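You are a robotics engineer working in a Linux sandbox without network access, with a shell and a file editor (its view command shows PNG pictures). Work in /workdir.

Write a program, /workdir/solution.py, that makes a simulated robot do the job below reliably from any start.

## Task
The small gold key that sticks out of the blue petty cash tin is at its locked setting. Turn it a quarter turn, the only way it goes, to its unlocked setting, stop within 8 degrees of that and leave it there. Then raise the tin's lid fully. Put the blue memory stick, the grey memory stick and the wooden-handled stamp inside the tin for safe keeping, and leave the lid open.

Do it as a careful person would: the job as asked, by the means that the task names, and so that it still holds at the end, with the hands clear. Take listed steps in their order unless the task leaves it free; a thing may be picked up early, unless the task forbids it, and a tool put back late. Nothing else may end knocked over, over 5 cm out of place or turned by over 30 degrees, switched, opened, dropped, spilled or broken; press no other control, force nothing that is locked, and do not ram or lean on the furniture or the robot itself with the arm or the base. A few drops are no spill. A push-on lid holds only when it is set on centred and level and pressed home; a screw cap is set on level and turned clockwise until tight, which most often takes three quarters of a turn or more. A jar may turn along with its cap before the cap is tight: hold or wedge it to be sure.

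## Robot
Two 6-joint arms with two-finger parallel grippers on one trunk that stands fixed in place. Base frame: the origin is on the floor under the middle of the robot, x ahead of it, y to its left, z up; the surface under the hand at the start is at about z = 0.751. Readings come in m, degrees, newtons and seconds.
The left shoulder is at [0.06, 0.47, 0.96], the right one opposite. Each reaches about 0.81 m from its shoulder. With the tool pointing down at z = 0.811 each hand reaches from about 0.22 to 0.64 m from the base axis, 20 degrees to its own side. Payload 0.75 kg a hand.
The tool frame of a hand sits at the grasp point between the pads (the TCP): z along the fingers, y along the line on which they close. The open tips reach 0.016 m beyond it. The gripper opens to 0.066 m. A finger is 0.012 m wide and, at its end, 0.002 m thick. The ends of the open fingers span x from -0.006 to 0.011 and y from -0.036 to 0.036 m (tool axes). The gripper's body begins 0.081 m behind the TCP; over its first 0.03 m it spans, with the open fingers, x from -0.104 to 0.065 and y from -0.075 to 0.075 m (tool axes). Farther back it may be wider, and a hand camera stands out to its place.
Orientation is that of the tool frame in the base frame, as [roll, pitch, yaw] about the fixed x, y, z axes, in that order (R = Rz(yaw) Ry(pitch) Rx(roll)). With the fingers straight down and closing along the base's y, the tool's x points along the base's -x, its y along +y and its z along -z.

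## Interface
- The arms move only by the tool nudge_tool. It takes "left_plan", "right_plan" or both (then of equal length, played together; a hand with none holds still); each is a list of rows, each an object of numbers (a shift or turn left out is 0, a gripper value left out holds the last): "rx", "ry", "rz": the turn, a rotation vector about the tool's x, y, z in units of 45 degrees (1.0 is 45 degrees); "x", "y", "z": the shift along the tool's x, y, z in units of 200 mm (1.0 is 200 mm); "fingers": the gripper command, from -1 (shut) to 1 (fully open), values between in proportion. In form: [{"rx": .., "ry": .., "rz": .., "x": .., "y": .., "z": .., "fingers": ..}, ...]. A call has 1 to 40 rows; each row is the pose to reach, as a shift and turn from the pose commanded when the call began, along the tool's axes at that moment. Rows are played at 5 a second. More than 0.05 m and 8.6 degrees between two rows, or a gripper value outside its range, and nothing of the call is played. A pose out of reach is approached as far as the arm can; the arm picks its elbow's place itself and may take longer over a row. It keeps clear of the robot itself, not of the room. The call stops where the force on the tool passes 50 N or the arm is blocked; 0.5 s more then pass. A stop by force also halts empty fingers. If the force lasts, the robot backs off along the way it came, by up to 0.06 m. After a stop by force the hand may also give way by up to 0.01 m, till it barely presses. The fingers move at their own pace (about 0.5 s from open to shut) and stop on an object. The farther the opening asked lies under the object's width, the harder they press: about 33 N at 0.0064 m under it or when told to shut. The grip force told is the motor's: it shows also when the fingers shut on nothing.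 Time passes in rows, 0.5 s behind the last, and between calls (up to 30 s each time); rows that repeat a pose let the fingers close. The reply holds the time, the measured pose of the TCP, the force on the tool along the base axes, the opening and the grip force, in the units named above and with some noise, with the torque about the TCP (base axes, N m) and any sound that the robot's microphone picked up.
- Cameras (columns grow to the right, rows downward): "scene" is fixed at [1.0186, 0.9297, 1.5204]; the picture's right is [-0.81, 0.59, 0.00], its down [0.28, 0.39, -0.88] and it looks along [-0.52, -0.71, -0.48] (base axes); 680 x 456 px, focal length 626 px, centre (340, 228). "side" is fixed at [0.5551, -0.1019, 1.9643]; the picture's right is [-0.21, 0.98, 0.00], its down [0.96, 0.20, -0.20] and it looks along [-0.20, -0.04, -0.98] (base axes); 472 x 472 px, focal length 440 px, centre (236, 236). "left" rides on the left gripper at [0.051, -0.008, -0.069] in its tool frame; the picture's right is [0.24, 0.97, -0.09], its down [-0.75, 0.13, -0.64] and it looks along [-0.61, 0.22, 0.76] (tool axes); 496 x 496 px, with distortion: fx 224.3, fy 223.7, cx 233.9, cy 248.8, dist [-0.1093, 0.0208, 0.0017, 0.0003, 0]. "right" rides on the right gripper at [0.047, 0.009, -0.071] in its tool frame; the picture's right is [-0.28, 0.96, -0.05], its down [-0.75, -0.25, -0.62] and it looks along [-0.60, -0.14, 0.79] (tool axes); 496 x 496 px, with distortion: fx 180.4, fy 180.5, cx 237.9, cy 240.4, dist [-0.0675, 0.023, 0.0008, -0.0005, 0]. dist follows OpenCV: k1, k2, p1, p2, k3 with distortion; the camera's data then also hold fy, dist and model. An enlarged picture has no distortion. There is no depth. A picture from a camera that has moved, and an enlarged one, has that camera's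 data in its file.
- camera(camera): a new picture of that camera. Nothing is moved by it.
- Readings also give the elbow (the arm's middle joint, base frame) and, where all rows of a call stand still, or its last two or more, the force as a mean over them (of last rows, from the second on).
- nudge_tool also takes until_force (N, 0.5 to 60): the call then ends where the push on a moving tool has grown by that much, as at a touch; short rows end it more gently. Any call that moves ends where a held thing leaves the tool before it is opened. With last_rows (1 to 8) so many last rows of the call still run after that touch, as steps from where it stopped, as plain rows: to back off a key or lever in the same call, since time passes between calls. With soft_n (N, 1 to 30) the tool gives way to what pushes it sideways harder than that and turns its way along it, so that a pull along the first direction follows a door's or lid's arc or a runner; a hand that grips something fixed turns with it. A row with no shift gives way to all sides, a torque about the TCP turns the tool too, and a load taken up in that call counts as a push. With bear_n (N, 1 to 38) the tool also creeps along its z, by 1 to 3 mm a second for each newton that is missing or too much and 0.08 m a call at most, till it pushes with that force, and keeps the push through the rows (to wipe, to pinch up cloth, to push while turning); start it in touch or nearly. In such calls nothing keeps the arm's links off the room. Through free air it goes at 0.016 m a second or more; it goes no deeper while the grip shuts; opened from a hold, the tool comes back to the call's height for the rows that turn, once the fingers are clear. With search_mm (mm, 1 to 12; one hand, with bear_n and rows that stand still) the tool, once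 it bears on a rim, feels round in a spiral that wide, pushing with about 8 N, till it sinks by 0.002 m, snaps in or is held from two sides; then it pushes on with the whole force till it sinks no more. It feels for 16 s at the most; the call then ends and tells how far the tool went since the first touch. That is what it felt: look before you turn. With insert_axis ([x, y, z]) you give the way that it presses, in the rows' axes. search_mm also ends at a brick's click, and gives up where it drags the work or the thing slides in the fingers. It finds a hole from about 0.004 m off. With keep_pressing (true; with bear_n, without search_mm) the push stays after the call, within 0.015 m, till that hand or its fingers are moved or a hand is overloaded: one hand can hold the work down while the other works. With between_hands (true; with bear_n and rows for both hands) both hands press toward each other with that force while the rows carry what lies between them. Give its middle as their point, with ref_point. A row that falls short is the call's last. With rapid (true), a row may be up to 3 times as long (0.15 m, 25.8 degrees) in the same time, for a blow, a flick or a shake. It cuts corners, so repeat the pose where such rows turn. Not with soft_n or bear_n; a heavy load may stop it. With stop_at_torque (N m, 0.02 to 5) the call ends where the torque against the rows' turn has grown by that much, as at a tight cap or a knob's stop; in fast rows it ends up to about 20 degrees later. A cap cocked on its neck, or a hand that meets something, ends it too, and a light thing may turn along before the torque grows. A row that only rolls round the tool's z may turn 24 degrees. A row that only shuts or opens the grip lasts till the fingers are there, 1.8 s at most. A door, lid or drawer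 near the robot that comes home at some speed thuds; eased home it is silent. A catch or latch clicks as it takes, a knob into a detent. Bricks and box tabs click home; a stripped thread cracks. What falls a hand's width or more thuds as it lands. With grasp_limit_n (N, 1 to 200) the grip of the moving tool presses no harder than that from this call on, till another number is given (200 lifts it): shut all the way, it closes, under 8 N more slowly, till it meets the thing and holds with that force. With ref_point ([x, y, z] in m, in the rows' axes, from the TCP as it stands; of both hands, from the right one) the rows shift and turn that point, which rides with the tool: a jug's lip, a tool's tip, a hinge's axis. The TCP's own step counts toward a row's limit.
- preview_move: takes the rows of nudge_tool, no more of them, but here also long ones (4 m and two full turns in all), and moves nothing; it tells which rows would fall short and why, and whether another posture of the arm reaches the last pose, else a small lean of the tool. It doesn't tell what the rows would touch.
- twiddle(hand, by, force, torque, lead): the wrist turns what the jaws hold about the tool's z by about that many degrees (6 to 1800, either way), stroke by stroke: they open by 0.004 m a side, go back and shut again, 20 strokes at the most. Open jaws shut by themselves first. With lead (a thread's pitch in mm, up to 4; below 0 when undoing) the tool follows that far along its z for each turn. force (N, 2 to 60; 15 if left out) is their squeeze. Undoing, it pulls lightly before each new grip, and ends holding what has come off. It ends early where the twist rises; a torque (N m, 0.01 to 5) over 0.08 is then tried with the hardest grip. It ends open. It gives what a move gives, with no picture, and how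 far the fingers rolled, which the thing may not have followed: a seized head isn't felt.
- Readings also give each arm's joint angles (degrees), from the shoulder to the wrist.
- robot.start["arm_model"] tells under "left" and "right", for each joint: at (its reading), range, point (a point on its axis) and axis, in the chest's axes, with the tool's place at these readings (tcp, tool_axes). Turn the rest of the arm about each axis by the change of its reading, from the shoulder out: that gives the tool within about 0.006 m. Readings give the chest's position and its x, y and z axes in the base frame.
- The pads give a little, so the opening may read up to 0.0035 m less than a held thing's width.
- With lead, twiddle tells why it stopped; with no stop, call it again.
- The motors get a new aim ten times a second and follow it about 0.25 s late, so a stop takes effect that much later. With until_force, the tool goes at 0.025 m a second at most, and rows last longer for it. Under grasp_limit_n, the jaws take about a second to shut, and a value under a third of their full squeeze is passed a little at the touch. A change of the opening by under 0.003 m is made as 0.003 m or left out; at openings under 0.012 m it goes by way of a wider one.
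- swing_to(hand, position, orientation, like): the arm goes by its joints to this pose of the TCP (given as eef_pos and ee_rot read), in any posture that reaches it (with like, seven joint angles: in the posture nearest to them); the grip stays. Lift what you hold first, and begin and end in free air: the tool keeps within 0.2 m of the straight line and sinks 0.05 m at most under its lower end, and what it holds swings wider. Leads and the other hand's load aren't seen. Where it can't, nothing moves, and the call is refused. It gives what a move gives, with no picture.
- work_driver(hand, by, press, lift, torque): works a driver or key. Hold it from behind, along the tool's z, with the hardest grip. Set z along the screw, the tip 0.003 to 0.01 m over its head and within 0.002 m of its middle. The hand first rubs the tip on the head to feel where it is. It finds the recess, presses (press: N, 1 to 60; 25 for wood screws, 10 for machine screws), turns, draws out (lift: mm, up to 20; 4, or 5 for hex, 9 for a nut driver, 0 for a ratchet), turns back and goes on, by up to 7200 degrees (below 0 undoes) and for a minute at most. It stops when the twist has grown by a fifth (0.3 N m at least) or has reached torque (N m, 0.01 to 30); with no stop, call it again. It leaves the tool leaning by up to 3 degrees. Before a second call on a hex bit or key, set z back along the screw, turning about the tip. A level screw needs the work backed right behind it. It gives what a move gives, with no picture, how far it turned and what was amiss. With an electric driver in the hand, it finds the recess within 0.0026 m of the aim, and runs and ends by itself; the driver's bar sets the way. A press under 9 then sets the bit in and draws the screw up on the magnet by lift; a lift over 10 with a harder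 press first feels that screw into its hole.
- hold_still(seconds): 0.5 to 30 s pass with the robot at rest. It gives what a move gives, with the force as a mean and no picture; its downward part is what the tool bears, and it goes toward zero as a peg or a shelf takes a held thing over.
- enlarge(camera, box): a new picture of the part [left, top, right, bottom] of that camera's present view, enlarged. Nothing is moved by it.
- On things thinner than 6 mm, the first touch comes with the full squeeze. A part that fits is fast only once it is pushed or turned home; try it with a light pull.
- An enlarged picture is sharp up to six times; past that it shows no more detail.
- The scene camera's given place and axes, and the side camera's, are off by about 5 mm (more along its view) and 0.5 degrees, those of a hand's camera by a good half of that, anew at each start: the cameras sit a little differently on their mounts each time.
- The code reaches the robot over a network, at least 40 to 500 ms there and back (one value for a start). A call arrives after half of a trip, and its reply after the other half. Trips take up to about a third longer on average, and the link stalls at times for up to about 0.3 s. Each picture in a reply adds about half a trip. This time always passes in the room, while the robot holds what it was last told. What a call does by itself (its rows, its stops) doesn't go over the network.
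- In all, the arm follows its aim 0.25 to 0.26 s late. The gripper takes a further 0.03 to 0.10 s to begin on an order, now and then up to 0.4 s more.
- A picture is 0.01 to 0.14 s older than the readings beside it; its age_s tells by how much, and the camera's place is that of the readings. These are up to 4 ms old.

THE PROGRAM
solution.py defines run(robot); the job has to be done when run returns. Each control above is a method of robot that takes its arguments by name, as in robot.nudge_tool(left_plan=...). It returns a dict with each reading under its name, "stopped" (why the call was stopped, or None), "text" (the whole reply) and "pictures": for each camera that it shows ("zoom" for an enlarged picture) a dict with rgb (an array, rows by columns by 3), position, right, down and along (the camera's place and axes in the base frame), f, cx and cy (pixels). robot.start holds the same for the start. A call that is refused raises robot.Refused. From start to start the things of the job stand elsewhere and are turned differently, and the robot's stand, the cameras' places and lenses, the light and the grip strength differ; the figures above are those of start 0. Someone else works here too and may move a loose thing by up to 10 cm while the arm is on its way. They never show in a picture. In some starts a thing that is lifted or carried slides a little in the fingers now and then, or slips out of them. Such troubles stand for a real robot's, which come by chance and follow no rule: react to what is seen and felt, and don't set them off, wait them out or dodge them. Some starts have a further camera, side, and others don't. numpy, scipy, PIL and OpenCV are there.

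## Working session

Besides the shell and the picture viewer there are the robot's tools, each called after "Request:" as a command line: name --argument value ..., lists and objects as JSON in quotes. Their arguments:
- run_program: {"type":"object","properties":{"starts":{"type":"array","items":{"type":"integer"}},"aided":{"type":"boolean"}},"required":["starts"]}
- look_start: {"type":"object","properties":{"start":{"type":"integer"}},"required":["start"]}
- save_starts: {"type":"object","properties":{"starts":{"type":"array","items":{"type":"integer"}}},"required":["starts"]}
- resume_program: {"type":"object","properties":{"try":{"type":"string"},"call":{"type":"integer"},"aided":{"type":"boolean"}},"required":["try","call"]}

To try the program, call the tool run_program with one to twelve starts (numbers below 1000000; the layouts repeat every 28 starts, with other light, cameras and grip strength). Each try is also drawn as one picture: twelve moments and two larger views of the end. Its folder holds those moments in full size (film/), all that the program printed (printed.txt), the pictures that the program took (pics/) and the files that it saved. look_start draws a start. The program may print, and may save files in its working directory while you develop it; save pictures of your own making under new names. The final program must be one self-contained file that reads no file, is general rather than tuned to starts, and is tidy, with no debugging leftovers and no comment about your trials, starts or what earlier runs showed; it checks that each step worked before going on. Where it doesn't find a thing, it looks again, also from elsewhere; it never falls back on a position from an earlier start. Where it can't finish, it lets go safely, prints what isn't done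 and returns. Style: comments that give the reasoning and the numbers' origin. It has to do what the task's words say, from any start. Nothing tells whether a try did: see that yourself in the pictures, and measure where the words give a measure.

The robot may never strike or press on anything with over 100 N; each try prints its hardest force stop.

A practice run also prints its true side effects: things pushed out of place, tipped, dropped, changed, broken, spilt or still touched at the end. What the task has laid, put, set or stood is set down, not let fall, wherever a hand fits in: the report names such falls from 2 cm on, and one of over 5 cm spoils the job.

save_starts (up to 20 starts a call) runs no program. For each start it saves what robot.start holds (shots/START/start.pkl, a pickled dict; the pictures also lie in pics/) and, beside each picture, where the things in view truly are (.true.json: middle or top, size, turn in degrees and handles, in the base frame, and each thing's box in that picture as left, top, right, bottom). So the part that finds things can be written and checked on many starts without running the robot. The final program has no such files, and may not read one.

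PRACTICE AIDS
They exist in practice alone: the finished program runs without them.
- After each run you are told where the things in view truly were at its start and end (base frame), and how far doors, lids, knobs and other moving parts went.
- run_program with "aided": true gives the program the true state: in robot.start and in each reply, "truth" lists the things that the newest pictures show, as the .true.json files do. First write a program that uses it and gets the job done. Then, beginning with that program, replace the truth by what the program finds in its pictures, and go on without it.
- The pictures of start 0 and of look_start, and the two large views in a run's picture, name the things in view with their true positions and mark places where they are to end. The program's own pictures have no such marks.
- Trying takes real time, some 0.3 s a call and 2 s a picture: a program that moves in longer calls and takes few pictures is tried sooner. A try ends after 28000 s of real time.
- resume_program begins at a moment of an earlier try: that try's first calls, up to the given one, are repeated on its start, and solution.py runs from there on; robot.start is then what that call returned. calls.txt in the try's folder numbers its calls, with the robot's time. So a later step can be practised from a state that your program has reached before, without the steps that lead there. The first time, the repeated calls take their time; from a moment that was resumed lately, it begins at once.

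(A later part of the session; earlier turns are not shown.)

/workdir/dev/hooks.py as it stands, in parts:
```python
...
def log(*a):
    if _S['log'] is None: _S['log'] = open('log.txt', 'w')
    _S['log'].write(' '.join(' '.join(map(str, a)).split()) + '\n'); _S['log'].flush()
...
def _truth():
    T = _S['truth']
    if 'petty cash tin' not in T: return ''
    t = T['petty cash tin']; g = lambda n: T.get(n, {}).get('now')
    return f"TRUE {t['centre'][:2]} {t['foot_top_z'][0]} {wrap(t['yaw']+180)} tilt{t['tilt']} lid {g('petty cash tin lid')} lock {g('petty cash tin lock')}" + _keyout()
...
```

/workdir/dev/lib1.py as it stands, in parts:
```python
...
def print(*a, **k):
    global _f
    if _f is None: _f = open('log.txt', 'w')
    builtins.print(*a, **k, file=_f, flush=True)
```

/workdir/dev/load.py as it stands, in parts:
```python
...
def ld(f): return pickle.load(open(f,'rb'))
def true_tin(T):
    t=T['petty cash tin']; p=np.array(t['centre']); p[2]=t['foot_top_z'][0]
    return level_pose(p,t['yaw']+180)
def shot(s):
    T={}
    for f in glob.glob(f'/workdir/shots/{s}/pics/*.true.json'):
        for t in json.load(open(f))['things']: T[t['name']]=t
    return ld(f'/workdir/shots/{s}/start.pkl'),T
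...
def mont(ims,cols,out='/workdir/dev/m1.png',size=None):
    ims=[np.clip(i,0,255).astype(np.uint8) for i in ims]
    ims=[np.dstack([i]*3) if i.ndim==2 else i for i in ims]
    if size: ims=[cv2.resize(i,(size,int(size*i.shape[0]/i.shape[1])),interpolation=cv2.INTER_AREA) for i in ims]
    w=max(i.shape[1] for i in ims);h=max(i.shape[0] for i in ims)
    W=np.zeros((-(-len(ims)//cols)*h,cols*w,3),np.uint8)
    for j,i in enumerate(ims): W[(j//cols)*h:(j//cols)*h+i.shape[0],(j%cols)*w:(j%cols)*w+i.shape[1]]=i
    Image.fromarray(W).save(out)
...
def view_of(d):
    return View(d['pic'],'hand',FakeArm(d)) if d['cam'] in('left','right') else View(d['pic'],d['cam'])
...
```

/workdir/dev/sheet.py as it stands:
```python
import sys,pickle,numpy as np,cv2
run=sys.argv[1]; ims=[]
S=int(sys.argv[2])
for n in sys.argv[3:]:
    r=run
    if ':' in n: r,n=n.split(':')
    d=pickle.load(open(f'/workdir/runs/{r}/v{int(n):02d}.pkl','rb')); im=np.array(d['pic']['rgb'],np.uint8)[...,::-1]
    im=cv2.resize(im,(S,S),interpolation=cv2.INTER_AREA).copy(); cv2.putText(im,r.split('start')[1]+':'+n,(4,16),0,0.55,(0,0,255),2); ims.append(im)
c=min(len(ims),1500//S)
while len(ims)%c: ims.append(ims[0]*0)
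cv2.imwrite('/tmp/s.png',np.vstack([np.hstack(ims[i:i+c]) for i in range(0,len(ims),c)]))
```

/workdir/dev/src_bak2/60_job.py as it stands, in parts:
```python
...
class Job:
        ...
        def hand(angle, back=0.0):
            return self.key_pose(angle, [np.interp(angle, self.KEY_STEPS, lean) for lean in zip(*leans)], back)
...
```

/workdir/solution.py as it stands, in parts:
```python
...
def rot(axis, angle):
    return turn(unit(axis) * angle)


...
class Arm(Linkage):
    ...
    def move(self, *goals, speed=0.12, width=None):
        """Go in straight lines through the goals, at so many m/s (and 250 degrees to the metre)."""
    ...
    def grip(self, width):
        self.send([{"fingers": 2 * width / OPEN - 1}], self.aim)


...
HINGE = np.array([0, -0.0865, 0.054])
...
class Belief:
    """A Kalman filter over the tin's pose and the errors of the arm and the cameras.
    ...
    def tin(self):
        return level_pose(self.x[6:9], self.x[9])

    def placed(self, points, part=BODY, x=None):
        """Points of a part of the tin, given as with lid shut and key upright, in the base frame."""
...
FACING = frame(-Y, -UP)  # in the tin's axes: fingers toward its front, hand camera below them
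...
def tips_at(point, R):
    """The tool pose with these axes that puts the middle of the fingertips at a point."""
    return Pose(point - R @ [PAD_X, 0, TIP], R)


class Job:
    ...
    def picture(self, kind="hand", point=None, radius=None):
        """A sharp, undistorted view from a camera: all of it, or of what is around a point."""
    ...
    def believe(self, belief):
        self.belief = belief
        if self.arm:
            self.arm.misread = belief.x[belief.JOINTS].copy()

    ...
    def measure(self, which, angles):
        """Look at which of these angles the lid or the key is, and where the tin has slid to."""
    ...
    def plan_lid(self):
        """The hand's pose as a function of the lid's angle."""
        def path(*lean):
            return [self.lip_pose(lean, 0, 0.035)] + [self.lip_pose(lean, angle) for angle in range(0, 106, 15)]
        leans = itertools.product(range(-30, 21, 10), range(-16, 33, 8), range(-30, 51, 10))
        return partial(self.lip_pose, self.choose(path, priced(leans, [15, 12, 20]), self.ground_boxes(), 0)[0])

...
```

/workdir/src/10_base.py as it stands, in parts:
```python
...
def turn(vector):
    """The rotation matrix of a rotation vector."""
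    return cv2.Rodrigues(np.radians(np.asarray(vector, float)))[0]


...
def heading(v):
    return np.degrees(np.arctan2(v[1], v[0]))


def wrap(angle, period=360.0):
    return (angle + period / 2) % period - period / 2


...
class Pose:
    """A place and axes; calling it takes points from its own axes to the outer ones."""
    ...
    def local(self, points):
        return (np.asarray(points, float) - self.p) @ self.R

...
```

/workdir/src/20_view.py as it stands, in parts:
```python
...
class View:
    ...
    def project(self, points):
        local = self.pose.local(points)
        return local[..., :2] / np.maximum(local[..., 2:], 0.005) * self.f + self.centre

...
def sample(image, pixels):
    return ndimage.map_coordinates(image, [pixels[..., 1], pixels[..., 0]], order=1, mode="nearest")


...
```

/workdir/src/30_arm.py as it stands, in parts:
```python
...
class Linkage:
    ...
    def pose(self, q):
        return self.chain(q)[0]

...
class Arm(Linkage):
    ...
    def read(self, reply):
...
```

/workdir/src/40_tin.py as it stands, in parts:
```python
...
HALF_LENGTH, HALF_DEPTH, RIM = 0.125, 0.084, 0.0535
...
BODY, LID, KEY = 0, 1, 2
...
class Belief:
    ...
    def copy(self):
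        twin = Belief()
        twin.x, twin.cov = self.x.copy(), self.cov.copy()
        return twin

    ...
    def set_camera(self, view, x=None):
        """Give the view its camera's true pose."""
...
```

```bash
cd /workdir && cat > dev/t_margin.py <<'EOF'
exec(open('/workdir/dev/load.py').read())
import re,os
print('layout: reams in tin frame (u,n,yaw)')
R={}
for s in range(28):
    p,Rm=ld(f'/workdir/dev/reams{s}.pkl'); st,T=shot(s); R[s]=true_tin(T)*Pose(p,Rm)
    print(s,(p[:2]*1000).round().astype(int),round(heading(Rm[:,0])),end=' | ')
print()
for f in sorted(glob.glob('/workdir/runs/0[23]*/log.txt')):
    s=int(f.split('start')[1].split('/')[0]); L=re.findall(r'TRUE \[([-\d.]+), ([-\d.]+)\] [\d.]+ ([-\d.]+) tilt(\d+) lid ([-\d.]+)',open(f).read())
    L=np.array(L,float)
    if not len(L) or (L[:,4].max()<50 and L[:,3].max()<50): continue
    i=np.argmax((L[:,4]>50)|(L[:,3]>50)); o=''
    for k in (0,i-1,i,-1):
        o+=f" {(R[s%28].local([*L[k,:2],0])[:2]*1000).round().astype(int)} {wrap(L[k,2]-heading(R[s%28].R[:,0])):.0f} |"
    print(f.split('/')[3],o)
EOF
OMP_NUM_THREADS=1 python dev/t_margin.py; cat dev/e11h.py | cut -c1-260 | head -30
```

```text
layout: reams in tin frame (u,n,yaw)
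0 [ -4 -16] -1 | 1 [ 10 -18] -2 | 2 [ 12 -20] -1 | 3 [ 14 -34] 4 | 4 [ 20 -40] -4 | 5 [  2 -18] 5 | 6 [ 14 -38] -4 | 7 [ 10 -20] 4 | 8 [  0 -32] 2 | 9 [ 14 -24] 3 | 10 [ -4 -20] 5 | 11 [  0 -42] 0 | 12 [-12 -20] -4 | 13 [ 28 -32] 2 | 14 [-14 -38] 4 | 15 [ 14 -34] -2 | 16 [ 12 -16] -1 | 17 [ 10 -42] -3 | 18 [ -2 -42] -1 | 19 [-12 -42] 5 | 20 [-4 -8] 5 | 21 [  2 -26] -2 | 22 [  0 -54] 6 | 23 [ 10 -40] 1 | 24 [  2 -46] 1 | 25 [-12 -16] 1 | 26 [  8 -20] 5 | 27 [ 16 -26] -2 | 
020_start2  [-12  20] 1 | [-15  17] 1 | [-12  10] 0 | [-12  10] 0 |
021_start18  [ 1 42] 1 | [26 42] 17 | [30 40] 16 | [23 35] 21 |
021_start23  [-9 40] -1 | [-10  40] -1 | [-8 35] -1 | [-8 35] -1 |
021_start24  [-1 46] -1 | [-2 46] -1 | [-1 46] -1 | [-1 46] -1 |
021_start4  [-23  39] 4 | [-23  39] 4 | [-22  38] 4 | [-22  38] 4 |
022_start12  [11 21] 4 | [11 19] 3 | [14 14] 3 | [14 14] 2 |
022_start22  [ 6 54] -6 | [ 5 53] -6 | [ 7 49] -7 | [ 7 49] -7 |
022_start24  [-1 46] -1 | [-1 46] -1 | [ 0 44] -1 | [ 1 42] -2 |
022_start27  [-17  25] 2 | [-19  25] 2 | [-19  25] 2 | [-19  25] 2 |
022_start46  [ 1 42] 1 | [14 19] 11 | [14 17] 10 | [15 17] 10 |
029_start10  [ 6 20] -5 | [5 9] -3 | [6 8] -4 | [6 8] -4 |
029_start13  [-27  33] -2 | [-28  30] -2 | [-27  28] -2 | [-27  28] -2 |
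029_start17  [-12  41] 3 | [-13  37] 3 | [-12  33] 3 | [-12  33] 3 |
029_start22  [ 6 54] -6 | [ 5 52] -6 | [ 7 48] -7 | [ 7 48] -7 |
034_start1000  [5 8] -5 | [4 4] -6 | [4 4] -6 | [4 4] -6 |
034_start1004  [-1 46] -1 | [-2 44] -1 | [ 0 40] -2 | [ 0 40] -2 |
034_start74  [ 1 42] 1 | [ 8 15] 9 | [  88 -255] 15 | [  88 -255] 15 |
_cf = Arm.command_for
Arm.push = np.zeros(3)
Arm.GIVE = np.array([0.3, 0.155, 0.10, 0.46, 0.6, 0])
def _command_for(self, q, way):
    pose, points, axes = self.chain(q)
    tq = np.sum(np.cross(pose([PAD_X, 0, TIP]) - points, self.push) * axes, axis=1)
    return _cf(self, q + self.GIVE * tq, way)
Arm.command_for = _command_for
def run(robot):
    j = Job(robot); j.survey(); plan, _ = j.face_key(); arm = j.arm
    other = [a for a in j.arms if a is not arm][0]
    def P(a, back=0): return j.key_pose(-99, 0, a, back / 1000)
    def s(tag):
        T = _S['truth']; k = T['petty cash key']; l = T['petty cash tin lock']; R = j.belief.tin.R; t = T['petty cash tin']
        tq = (np.array(_S['last'][arm.side + '_torque']) @ arm.now.R)[2]
        print(tag, 'lock', l['now'], 'key', ((np.array(k['centre']) - l['pivot']) @ R * 1000).round(0), round(wrap(k['yaw'] - t['yaw'])), k['tilt'], 'tin', t['centre'][:2], t['yaw'], 'w', arm.width, 'T%.2f' % tq,
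              'F', (arm.force @ R).round(0), 'oF', (np.array(_S['last'][other.side + '_wrist_force']) @ R).round(0), 'tip', (j.belief.tin.local(arm.now([PAD_X, 0, TIP])) * 1000).round(0))
        return l['now']
    def mv(*p, **k):
        try: arm.move(*p, **k)
        except Stopped as e: print('stopped', e)
    def at(a, back=0): arm.move(P(a, back), speed=0.16); arm.settle(P(a, back))
    def release():
        arm.push = np.zeros(3); l = _S['truth']['petty cash tin lock']['now']
        if l > 3: mv(*[P(x) for x in range(int(l), -50, -7)], P(-20), speed=0.16); s('relock')
        mv(P(0)); arm.grip(0.04); j.measure(12, range(-10, 170, 5))
    def brace(N):
        tin = j.belief.tin; pt = tin([0, -0.05, 0.081]); out = unit((pt - other.shoulder) * [1, 1, 0])
        for lean in range(0, 80, 5):
            g = tips_at(pt, frame(-UP * np.cos(np.radians(lean)) + out * np.sin(np.radians(lean)), -out))
```

```bash
cd /workdir && cat > dev/mkresume.py <<'EOF'
# usage: mkresume.py RUN vNN  -> prints code defining resumed(robot) -> Job with the belief saved before picture vNN
import sys,pickle,base64,zlib,numpy as np
run,n=sys.argv[1],int(sys.argv[2]); s=int(run.split('start')[1])%28
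st=pickle.load(open(f'/workdir/shots/{s}/start.pkl','rb'))
for p in st['pictures'].values(): p['rgb']=np.zeros_like(p['rgb'])
st={k:st[k] for k in ('pictures','arm_model','chest position')}
d=pickle.load(open(f'/workdir/runs/{run}/v{n:02d}.pkl','rb'))
b=base64.b64encode(zlib.compress(pickle.dumps((st,d['x'],d['cov'],d['cam'])))).decode()
print(f'''
def resumed(robot):
    import pickle, base64, zlib
    st, x, cov, side = pickle.loads(zlib.decompress(base64.b64decode("{b}")))
    robot.start = {{**robot.hold_still(seconds=0.5), **st}}
    j = Job(robot); j.arm = [a for a in j.arms if a.side == side][0]; j.looked_from = j.arm.read_q
    j.belief.x, j.belief.cov = x, cov; j.believe(j.belief); return j
''')
EOF
cat > dev/e14.py <<'EOF'
def run(robot):
    j = resumed(robot); arm = j.arm
    j.measure(Belief.LID_ANGLE, [8]); hand = j.plan_lid(); print(hand.args)
    a = 10
    for to in (25, 40, 55, 67, 76, 82, 88, 91, 94):
        arm.move(*[hand(k) for k in range(a + 3, to + 1, 3)]); a = to
        j.picture(); print(to, _truth())
    arm.move(hand(94, 0.04)); j.picture(); print(_truth())
EOF
(cat src/*.py; python dev/mkresume.py 034_start74 11; cat dev/e14.py dev/hooks.py) > solution.py
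```

```text
(no output)
```

Request:
resume_program --try "034_start74" --call 46 --aided true

```text
start 74: the program ran to its end; ended at 69 s after 23 calls; force stops 0; side effects: cash box tipped; cash box was pushed out of place; mug was pushed out of place; calculator was pushed out of place; picture: runs/035_start74/film.png
truly, at the start (base frame, m): petty cash tin lid middle [0.52, -0.42, 0.936], turned to -0.0 degrees (shut 0.0, open 105.0); backup memory stick middle [0.447, -0.249, 0.759], turned 85.0 degrees; archive memory stick middle [0.697, -0.294, 0.759], turned 89.0 degrees; petty cash tin middle [0.52, -0.422, 0.886], turned 176.0 degrees; paid stamp middle [0.371, -0.281, 0.794], turned -124.0 degrees; petty cash key middle [0.526, -0.331, 0.892], turned 176.0 degrees
truly, at the end (base frame, m): petty cash tin lock middle [0.547, -0.694, 0.961], turned to 89.5 degrees (shut 0.0, open 90.0); petty cash tin lid middle [0.59, -0.707, 0.801], turned to 55.2 degrees (shut 0.0, open 105.0); backup memory stick middle [0.447, -0.249, 0.759], turned 85.0 degrees; cash box top [0.549, -0.629, 0.917], turned -173.0 degrees; archive memory stick middle [0.697, -0.294, 0.759], turned 89.0 degrees; petty cash tin middle [0.555, -0.647, 0.905], turned -173.0 degrees; paid stamp middle [0.371, -0.281, 0.794], turned -124.0 degrees; petty cash key middle [0.543, -0.705, 0.974], turned -65.0 degrees; ream of paper middle [0.516, -0.461, 0.833], turned 177.0 degrees; ream of paper middle [0.516, -0.461, 0.781], turned 175.0 degrees; pen pot middle [0.762, -0.48, 0.801], turned 125.0 degrees; mug middle [0.323, -0.676, 0.806], turned -105.0 degrees; forecast sheet middle [0.688, -0.723, 0.755], its own corners [[0.776, -0.882, 0.755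], [0.867, -0.693, 0.755], [0.599, -0.565, 0.755], [0.508, -0.754, 0.755]], 100% lying open; calculator middle [0.672, -0.771, 0.786], turned 26.0 degrees
truly, parts that move: petty cash tin lid turns from 0 (shut) to 105 (open) degrees: -0 at the start, -0 to 105 on the way, 55.2 at the end; petty cash tin lock turns from 0 (shut) to 90 (open) degrees: 89.5 at the start, 89.5 to 89.5 on the way, 89.5 at the end
((0, 0, 0),)
25 TRUE [0.524, -0.449] 0.859 4.0 tilt0 lid 22.8 lock 89.5 k0
40 TRUE [0.524, -0.449] 0.859 4.0 tilt0 lid 38.5 lock 89.5 k0
55 TRUE [0.524, -0.449] 0.859 4.0 tilt0 lid 53.8 lock 89.5 k0
67 TRUE [0.524, -0.449] 0.859 4.0 tilt0 lid 66.3 lock 89.5 k0
76 TRUE [0.524, -0.449] 0.859 4.0 tilt0 lid 75.4 lock 89.5 k0
82 TRUE [0.524, -0.449] 0.859 4.0 tilt0 lid 81.4 lock 89.5 k0
88 TRUE [0.524, -0.449] 0.859 4.0 tilt0 lid 87.4 lock 89.5 k0
91 TRUE [0.524, -0.449] 0.859 4.0 tilt0 lid 90.4 lock 89.5 k0
94 TRUE [0.525, -0.45] 0.859 4.0 tilt3 lid 105.0 lock 89.5 k-0
TRUE [0.554, -0.621] 0.824 12.0 tilt113 lid 78.8 lock 89.5 k1
```

```bash
cd /workdir && sed -n 44,64p runs/035_start74/calls.txt | cut -c1-90; cat > dev/e15.py <<'EOF'
def run(robot):
    j = resumed(robot); arm = j.arm
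    def s(tag): j.picture(); print(tag, _truth(), 'w', arm.width)
    print(j.measure(Belief.LID_ANGLE, [82]))
    def pinch(angle, pitch, back=0.0):
        R = j.belief.tin.R @ rot(X, pitch) @ rot(Y, 90) @ FACING
        return tips_at(j.belief.placed(HINGE + rot(X, angle) @ [0, 0.1735, 0.0047]) + R[:, 2] * (0.008 - back), R)
    arm.move(pinch(82, 5, 0.018), speed=0.04); s('back')
    arm.grip(0.026); s('open')
    arm.move(pinch(82, 0), speed=0.04); s('in')
    arm.grip(0); s('shut')
    for a in (90, 96, 101, 104):
        arm.move(pinch(a, a - 90 if a > 90 else 0), speed=0.04); s(a)
    arm.grip(0.026); s('open')
    robot.hold_still(seconds=2); s('wait')
    arm.move(pinch(104, 14, 0.04), speed=0.04); s('out')
    robot.hold_still(seconds=3); s('wait')
EOF
(cat src/*.py; python dev/mkresume.py 034_start74 11; cat dev/e15.py dev/hooks.py) > solution.py
```

```text
44 52.6 s nudge_tool
45 53.9 s nudge_tool
46 54.0 s enlarge
47 55.1 s hold_still
48 55.2 s enlarge
49 56.3 s swing_to
50 58.1 s nudge_tool
51 58.1 s enlarge
52 59.8 s nudge_tool
53 59.9 s enlarge
54 61.5 s nudge_tool
55 61.5 s enlarge
56 63.0 s nudge_tool
57 63.0 s enlarge
58 64.2 s nudge_tool
59 64.3 s enlarge
60 65.3 s nudge_tool
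61 65.4 s enlarge
62 66.4 s nudge_tool
63 66.5 s enlarge
64 67.3 s nudge_tool
```

Request:
resume_program --try "035_start74" --call 61 --aided true

```text
start 74: the program ran to its end; ended at 89 s after 27 calls; force stops 0; side effects: cash box tipped; cash box was pushed out of place; mug was pushed out of place; calculator was pushed out of place; picture: runs/036_start74/film.png
truly, at the start (base frame, m): petty cash tin lid middle [0.52, -0.42, 0.936], turned to -0.0 degrees (shut 0.0, open 105.0); backup memory stick middle [0.447, -0.249, 0.759], turned 85.0 degrees; archive memory stick middle [0.697, -0.294, 0.759], turned 89.0 degrees; petty cash tin middle [0.52, -0.422, 0.886], turned 176.0 degrees; paid stamp middle [0.371, -0.281, 0.794], turned -124.0 degrees; petty cash key middle [0.526, -0.331, 0.892], turned 176.0 degrees
truly, at the end (base frame, m): petty cash tin lid middle [0.612, -0.702, 0.776], turned to -0.0 degrees (shut 0.0, open 105.0); backup memory stick middle [0.447, -0.249, 0.759], turned 85.0 degrees; cash box top [0.605, -0.689, 0.847], turned -154.0 degrees; archive memory stick middle [0.697, -0.294, 0.759], turned 89.0 degrees; petty cash tin middle [0.607, -0.692, 0.824], turned -154.0 degrees; paid stamp middle [0.371, -0.281, 0.794], turned -124.0 degrees; ream of paper middle [0.516, -0.461, 0.833], turned 177.0 degrees; ream of paper middle [0.516, -0.461, 0.781], turned 175.0 degrees; petty cash key middle [0.647, -0.775, 0.834], turned -27.0 degrees; pen pot middle [0.762, -0.48, 0.801], turned 125.0 degrees; mug middle [0.297, -0.653, 0.806], turned -101.0 degrees; forecast sheet middle [0.688, -0.723, 0.755], its own corners [[0.778, -0.881, 0.755], [0.868, -0.692, 0.755], [0.599, -0.565,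 0.755], [0.509, -0.754, 0.755]], 100% lying open; calculator middle [0.682, -0.774, 0.783], turned 43.0 degrees; mobile phone middle [0.575, -0.809, 0.76], turned 62.0 degrees; calculator double zero key middle [0.72, -0.813, 0.802], slid to -0.0 (shut 0.0, open 0.002); calculator zero key middle [0.707, -0.826, 0.802], slid to -0.0 (shut 0.0, open 0.002)
truly, parts that move: petty cash tin lid turns from 0 (shut) to 105 (open) degrees: -0 at the start, -0 to 105 on the way, -0 at the end; petty cash tin lock turns from 0 (shut) to 90 (open) degrees: 89.5 at the start, 89.5 to 89.5 on the way, 89.5 at the end; calculator all-clear key slides from 0 (shut) to 2 (open) mm: -0 at the start, -0 to -0 on the way, -0 at the end; calculator zero key slides from 0 (shut) to 2 (open) mm: -0 at the start, -0 to -0 on the way, -0 at the end; calculator double zero key slides from 0 (shut) to 2 (open) mm: -0 at the start, -0 to -0 on the way, -0 at the end; calculator point key slides from 0 (shut) to 2 (open) mm: -0 at the start, -0 to -0 on the way, -0 at the end
79.30482978932618
back TRUE [0.526, -0.479] 0.856 4.0 tilt36 lid 105.0 lock 89.5 k-0 w 0.0
open TRUE [0.607, -0.692] 0.783 26.0 tilt170 lid -0.0 lock 89.5 k1 w 0.026
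in TRUE [0.607, -0.692] 0.783 26.0 tilt170 lid -0.0 lock 89.5 k1 w 0.026
shut TRUE [0.607, -0.692] 0.783 26.0 tilt170 lid -0.0 lock 89.5 k1 w 0.0
90 TRUE [0.607, -0.692] 0.783 26.0 tilt170 lid -0.0 lock 89.5 k1 w 0.0
96 TRUE [0.607, -0.692] 0.783 26.0 tilt170 lid -0.0 lock 89.5 k1 w 0.0
101 TRUE [0.607, -0.692] 0.783 26.0 tilt170 lid -0.0 lock 89.5 k1 w 0.0
104 TRUE [0.607, -0.692] 0.783 26.0 tilt170 lid -0.0 lock 89.5 k1 w 0.0
open TRUE [0.607, -0.692] 0.783 26.0 tilt170 lid -0.0 lock 89.5 k1 w 0.026
wait TRUE [0.607, -0.692] 0.783 26.0 tilt170 lid -0.0 lock 89.5 k1 w 0.026
out TRUE [0.607, -0.692] 0.783 26.0 tilt170 lid -0.0 lock 89.5 k1 w 0.026
wait TRUE [0.607, -0.692] 0.783 26.0 tilt170 lid -0.0 lock 89.5 k1 w 0.026
```

```bash
cd /workdir && cat > dev/e15.py <<'EOF'
def run(robot):
    j = resumed(robot); arm = j.arm
    def s(tag): j.picture(); print(tag, _truth(), 'w', arm.width)
    print(j.measure(Belief.LID_ANGLE, [66]))
    def pinch(angle, pitch, back=0.0):
        R = j.belief.tin.R @ rot(X, pitch) @ rot(Y, 90) @ FACING
        return tips_at(j.belief.placed(HINGE + rot(X, angle) @ [0, 0.1735, 0.0047]) + R[:, 2] * (0.008 - back), R)
    arm.grip(0.024); s('open')
    arm.move(pinch(64, 5), speed=0.04); s('in')
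    arm.grip(0); s('shut')
    for a in (72, 80, 90, 96, 101, 104):
        arm.move(pinch(a, np.interp(a, [64, 104], [5, 14])), speed=0.04); s(a)
    arm.grip(0.026); s('open')
    robot.hold_still(seconds=2); s('wait')
    arm.move(pinch(104, 14, 0.04), speed=0.04); s('out')
    robot.hold_still(seconds=3); s('wait')
EOF
(cat src/*.py; python dev/mkresume.py 034_start74 11; cat dev/e15.py dev/hooks.py) > solution.py
```

```text
(no output)
```

Request:
resume_program --try "035_start74" --call 57 --aided true

```text
start 74: the program ran to its end; ended at 88 s after 29 calls; force stops 0; side effects: cash box tipped; cash box was pushed out of place; mug was pushed out of place; calculator was pushed out of place; picture: runs/037_start74/film.png
truly, at the start (base frame, m): petty cash tin lid middle [0.52, -0.42, 0.936], turned to -0.0 degrees (shut 0.0, open 105.0); backup memory stick middle [0.447, -0.249, 0.759], turned 85.0 degrees; archive memory stick middle [0.697, -0.294, 0.759], turned 89.0 degrees; petty cash tin middle [0.52, -0.422, 0.886], turned 176.0 degrees; paid stamp middle [0.371, -0.281, 0.794], turned -124.0 degrees; petty cash key middle [0.526, -0.331, 0.892], turned 176.0 degrees
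truly, at the end (base frame, m): petty cash tin lid middle [0.664, -0.771, 0.79], turned to -0.0 degrees (shut 0.0, open 105.0); backup memory stick middle [0.447, -0.249, 0.759], turned 85.0 degrees; cash box top [0.653, -0.771, 0.861], turned -162.0 degrees; archive memory stick middle [0.697, -0.294, 0.759], turned 89.0 degrees; petty cash tin middle [0.656, -0.77, 0.839], turned -162.0 degrees; paid stamp middle [0.371, -0.281, 0.794], turned -124.0 degrees; ream of paper middle [0.516, -0.461, 0.833], turned 177.0 degrees; ream of paper middle [0.516, -0.461, 0.781], turned 175.0 degrees; mug middle [0.326, -0.655, 0.806], turned -163.0 degrees; pen pot middle [0.762, -0.48, 0.801], turned 125.0 degrees; forecast sheet middle [0.691, -0.721, 0.756], its own corners [[0.783, -0.878, 0.755], [0.869, -0.686, 0.755], [0.599, -0.565, 0.755], [0.512, -0.756, 0.755]], 100% lying open; calculator middle [0.722, -0.756, 0.782], turned 96.0 degrees; mobile phone middle [0.571, -0.805, 0.76], turned 62.0 degrees
truly, parts that move: petty cash tin lid turns from 0 (shut) to 105 (open) degrees: -0 at the start, -0 to 105 on the way, -0 at the end; petty cash tin lock turns from 0 (shut) to 90 (open) degrees: 89.5 at the start, 89.5 to 89.6 on the way, 89.6 at the end
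66.93330817332574
open TRUE [0.524, -0.449] 0.859 4.0 tilt0 lid 61.3 lock 89.5 k0 w 0.0241
in TRUE [0.524, -0.449] 0.859 4.0 tilt0 lid 61.8 lock 89.5 k0 w 0.0236
shut TRUE [0.524, -0.445] 0.859 4.0 tilt0 lid 64.0 lock 89.5 k0 w 0.0122
72 TRUE [0.524, -0.445] 0.859 4.0 tilt0 lid 72.1 lock 89.5 k0 w 0.0117
80 TRUE [0.524, -0.445] 0.859 4.0 tilt0 lid 80.3 lock 89.5 k0 w 0.0111
90 TRUE [0.525, -0.459] 0.859 5.0 tilt0 lid 83.8 lock 89.5 k0 w 0.0107
96 TRUE [0.525, -0.472] 0.859 5.0 tilt0 lid 85.1 lock 89.5 k1 w 0.0109
101 TRUE [0.525, -0.483] 0.859 5.0 tilt0 lid 86.4 lock 89.6 k1 w 0.0109
104 TRUE [0.527, -0.488] 0.858 5.0 tilt7 lid 79.4 lock 89.6 k0 w 0.0109
open TRUE [0.526, -0.486] 0.859 5.0 tilt2 lid 83.8 lock 89.6 k0 w 0.024
wait TRUE [0.526, -0.487] 0.859 5.0 tilt2 lid 83.8 lock 89.6 k0 w 0.024
out TRUE [0.529, -0.517] 0.856 5.0 tilt37 lid 105.0 lock 89.6 k0 w 0.0257
wait TRUE [0.656, -0.77] 0.793 18.0 tilt171 lid -0.0 lock 89.6 k-0 w 0.0257
```

```bash
cd /workdir && sed -i 's/np.interp(a, \[64, 104\], \[5, 14\])/np.interp(a, [64, 80, 104], [5, 9, 33])/; s/pinch(104, 14, 0.04)/pinch(104, 33, 0.04)/' dev/e15.py && cat dev/e15.py && (cat src/*.py; python dev/mkresume.py 034_start74 11; cat dev/e15.py dev/hooks.py) > solution.py
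```

```text
def run(robot):
    j = resumed(robot); arm = j.arm
    def s(tag): j.picture(); print(tag, _truth(), 'w', arm.width)
    print(j.measure(Belief.LID_ANGLE, [66]))
    def pinch(angle, pitch, back=0.0):
        R = j.belief.tin.R @ rot(X, pitch) @ rot(Y, 90) @ FACING
        return tips_at(j.belief.placed(HINGE + rot(X, angle) @ [0, 0.1735, 0.0047]) + R[:, 2] * (0.008 - back), R)
    arm.grip(0.024); s('open')
    arm.move(pinch(64, 5), speed=0.04); s('in')
    arm.grip(0); s('shut')
    for a in (72, 80, 90, 96, 101, 104):
        arm.move(pinch(a, np.interp(a, [64, 80, 104], [5, 9, 33])), speed=0.04); s(a)
    arm.grip(0.026); s('open')
    robot.hold_still(seconds=2); s('wait')
    arm.move(pinch(104, 33, 0.04), speed=0.04); s('out')
    robot.hold_still(seconds=3); s('wait')
```

Request:
resume_program --try "035_start74" --call 57 --aided true

```text
start 74: the program ran to its end; ended at 88 s after 29 calls; force stops 0; side effects: cash box lid is still touched; picture: runs/038_start74/film.png
truly, at the start (base frame, m): petty cash tin lid middle [0.52, -0.42, 0.936], turned to -0.0 degrees (shut 0.0, open 105.0); backup memory stick middle [0.447, -0.249, 0.759], turned 85.0 degrees; archive memory stick middle [0.697, -0.294, 0.759], turned 89.0 degrees; petty cash tin middle [0.52, -0.422, 0.886], turned 176.0 degrees; paid stamp middle [0.371, -0.281, 0.794], turned -124.0 degrees; petty cash key middle [0.526, -0.331, 0.892], turned 176.0 degrees
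truly, at the end (base frame, m): petty cash tin lid middle [0.531, -0.554, 1.007], turned to 94.5 degrees (shut 0.0, open 105.0); backup memory stick middle [0.447, -0.249, 0.759], turned 85.0 degrees; archive memory stick middle [0.697, -0.294, 0.759], turned 89.0 degrees; petty cash tin middle [0.524, -0.443, 0.888], turned -176.0 degrees; paid stamp middle [0.371, -0.281, 0.794], turned -124.0 degrees; ream of paper middle [0.516, -0.461, 0.833], turned 177.0 degrees; coin middle [0.437, -0.418, 0.866], turned 11.0 degrees; petty cash key middle [0.518, -0.352, 0.892], turned 20.0 degrees; ream of paper middle [0.516, -0.461, 0.781], turned 175.0 degrees; mug middle [0.431, -0.681, 0.806], turned -154.0 degrees; pen pot middle [0.762, -0.48, 0.801], turned 125.0 degrees; forecast sheet middle [0.688, -0.723, 0.755], its own corners [[0.776, -0.882, 0.755], [0.867, -0.693, 0.755], [0.599, -0.565, 0.755], [0.508, -0.754, 0.755]], 100% lying open; calculator middle [0.68, -0.766, 0.773], turned 49.0 degrees; mobile phone middle [0.57, -0.806, 0.76], turned 62.0 degrees
truly, parts that move: petty cash tin lid turns from 0 (shut) to 105 (open) degrees: -0 at the start, -0 to 105 on the way, 94.5 at the end
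66.82963081923786
open TRUE [0.524, -0.449] 0.859 4.0 tilt0 lid 61.3 lock None w 0.0241
in TRUE [0.524, -0.449] 0.859 4.0 tilt0 lid 61.9 lock None w 0.0238
shut TRUE [0.524, -0.444] 0.859 4.0 tilt0 lid 64.0 lock None w 0.0122
72 TRUE [0.524, -0.445] 0.859 4.0 tilt0 lid 72.4 lock None w 0.0117
80 TRUE [0.524, -0.445] 0.859 4.0 tilt0 lid 80.4 lock None w 0.0111
90 TRUE [0.524, -0.445] 0.859 4.0 tilt0 lid 90.9 lock None w 0.0109
96 TRUE [0.524, -0.444] 0.859 4.0 tilt0 lid 97.1 lock None w 0.0109
101 TRUE [0.524, -0.444] 0.859 4.0 tilt0 lid 102.1 lock None w 0.0109
104 TRUE [0.524, -0.444] 0.859 4.0 tilt0 lid 105.0 lock None w 0.0109
open TRUE [0.524, -0.444] 0.859 4.0 tilt0 lid 104.2 lock None w 0.0258
wait TRUE [0.524, -0.444] 0.859 4.0 tilt0 lid 104.2 lock None w 0.0258
out TRUE [0.524, -0.443] 0.859 4.0 tilt2 lid 94.6 lock None w 0.0267
wait TRUE [0.524, -0.443] 0.859 4.0 tilt2 lid 94.5 lock None w 0.0267
```

```bash
cd /workdir && python dev/sheet.py 038_start74 500 2 4 10 11 13
```

```text
(no output)
```

View /tmp/s.png

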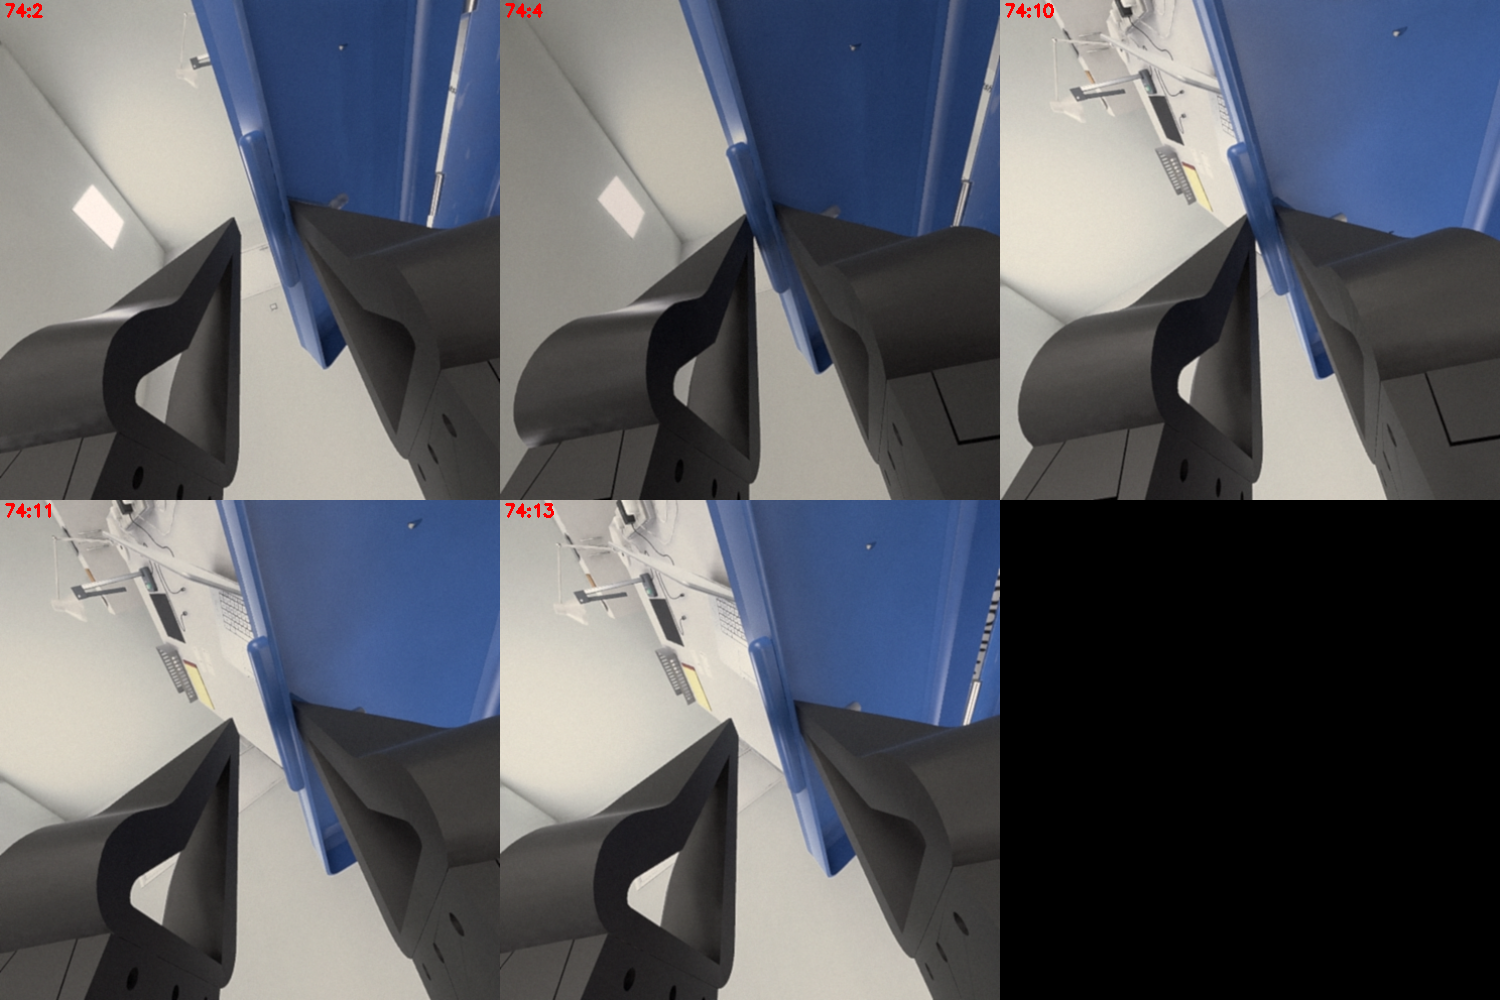

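```bash
cd /workdir && grep -n "PIC.*raise_lid" runs/034_start1004/log.txt runs/029_start13/log.txt; cat > /tmp/k.py <<'EOF'
exec(open('/workdir/dev/load.py').read())
import re
ims=[]
for run in ('034_start1004','029_start13','034_start1000'):
    n=int(re.findall(r'PIC v(\d+) hand measure<raise_lid',open(f'/workdir/runs/{run}/log.txt').read())[1])
    d=ld(f'/workdir/runs/{run}/v{n:02d}.pkl'); v=view_of(d); b=Belief(); b.x=ld(f'/workdir/runs/{run}/v{n+1:02d}.pkl')['x']; b.set_camera(v)
    # orthographic picture of the lid's rim plane, 4 px a mm
    uu,nn=np.meshgrid(np.arange(-60,60,.25)/1000,np.arange(100,40,-.25)/1000)
    P=np.stack([uu,nn,np.full(uu.shape,RIM)],-1); px=v.project(b.placed(P.reshape(-1,3),LID)).reshape(*uu.shape,2)
    im=np.dstack([sample(v.rgb[...,c],px) for c in range(3)]).copy()*1.5
    for u in range(-60,60,10): cv2.line(im,((u+60)*4,0),((u+60)*4,14 if u else 30),(255,0,0))
    for k in range(0,60,10): cv2.line(im,(0,k*4),(10,k*4),(255,0,0))
    ims.append(im); lid=b.tin*Pose(HINGE,turn(X*b.x[11])); print((lid.local(v.pose.p)+HINGE).round(3))
mont(ims,3,'/tmp/s.png')
EOF
OMP_NUM_THREADS=1 python /tmp/k.py
```

```text
runs/034_start1004/log.txt:40:c25 PIC v08 hand check_tin<raise_lid
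runs/034_start1004/log.txt:49:c33 PIC v09 hand measure<raise_lid
runs/034_start1004/log.txt:53:c36 PIC v10 hand measure<raise_lid
runs/029_start13/log.txt:55:c39 PIC v10 hand check_tin<raise_lid
runs/029_start13/log.txt:62:c45 PIC v11 hand measure<raise_lid
runs/029_start13/log.txt:66:c48 PIC v12 hand measure<raise_lid
[-0.086  0.066 -0.21 ]
[-0.088  0.07  -0.206]
[-0.089  0.081 -0.204]
```

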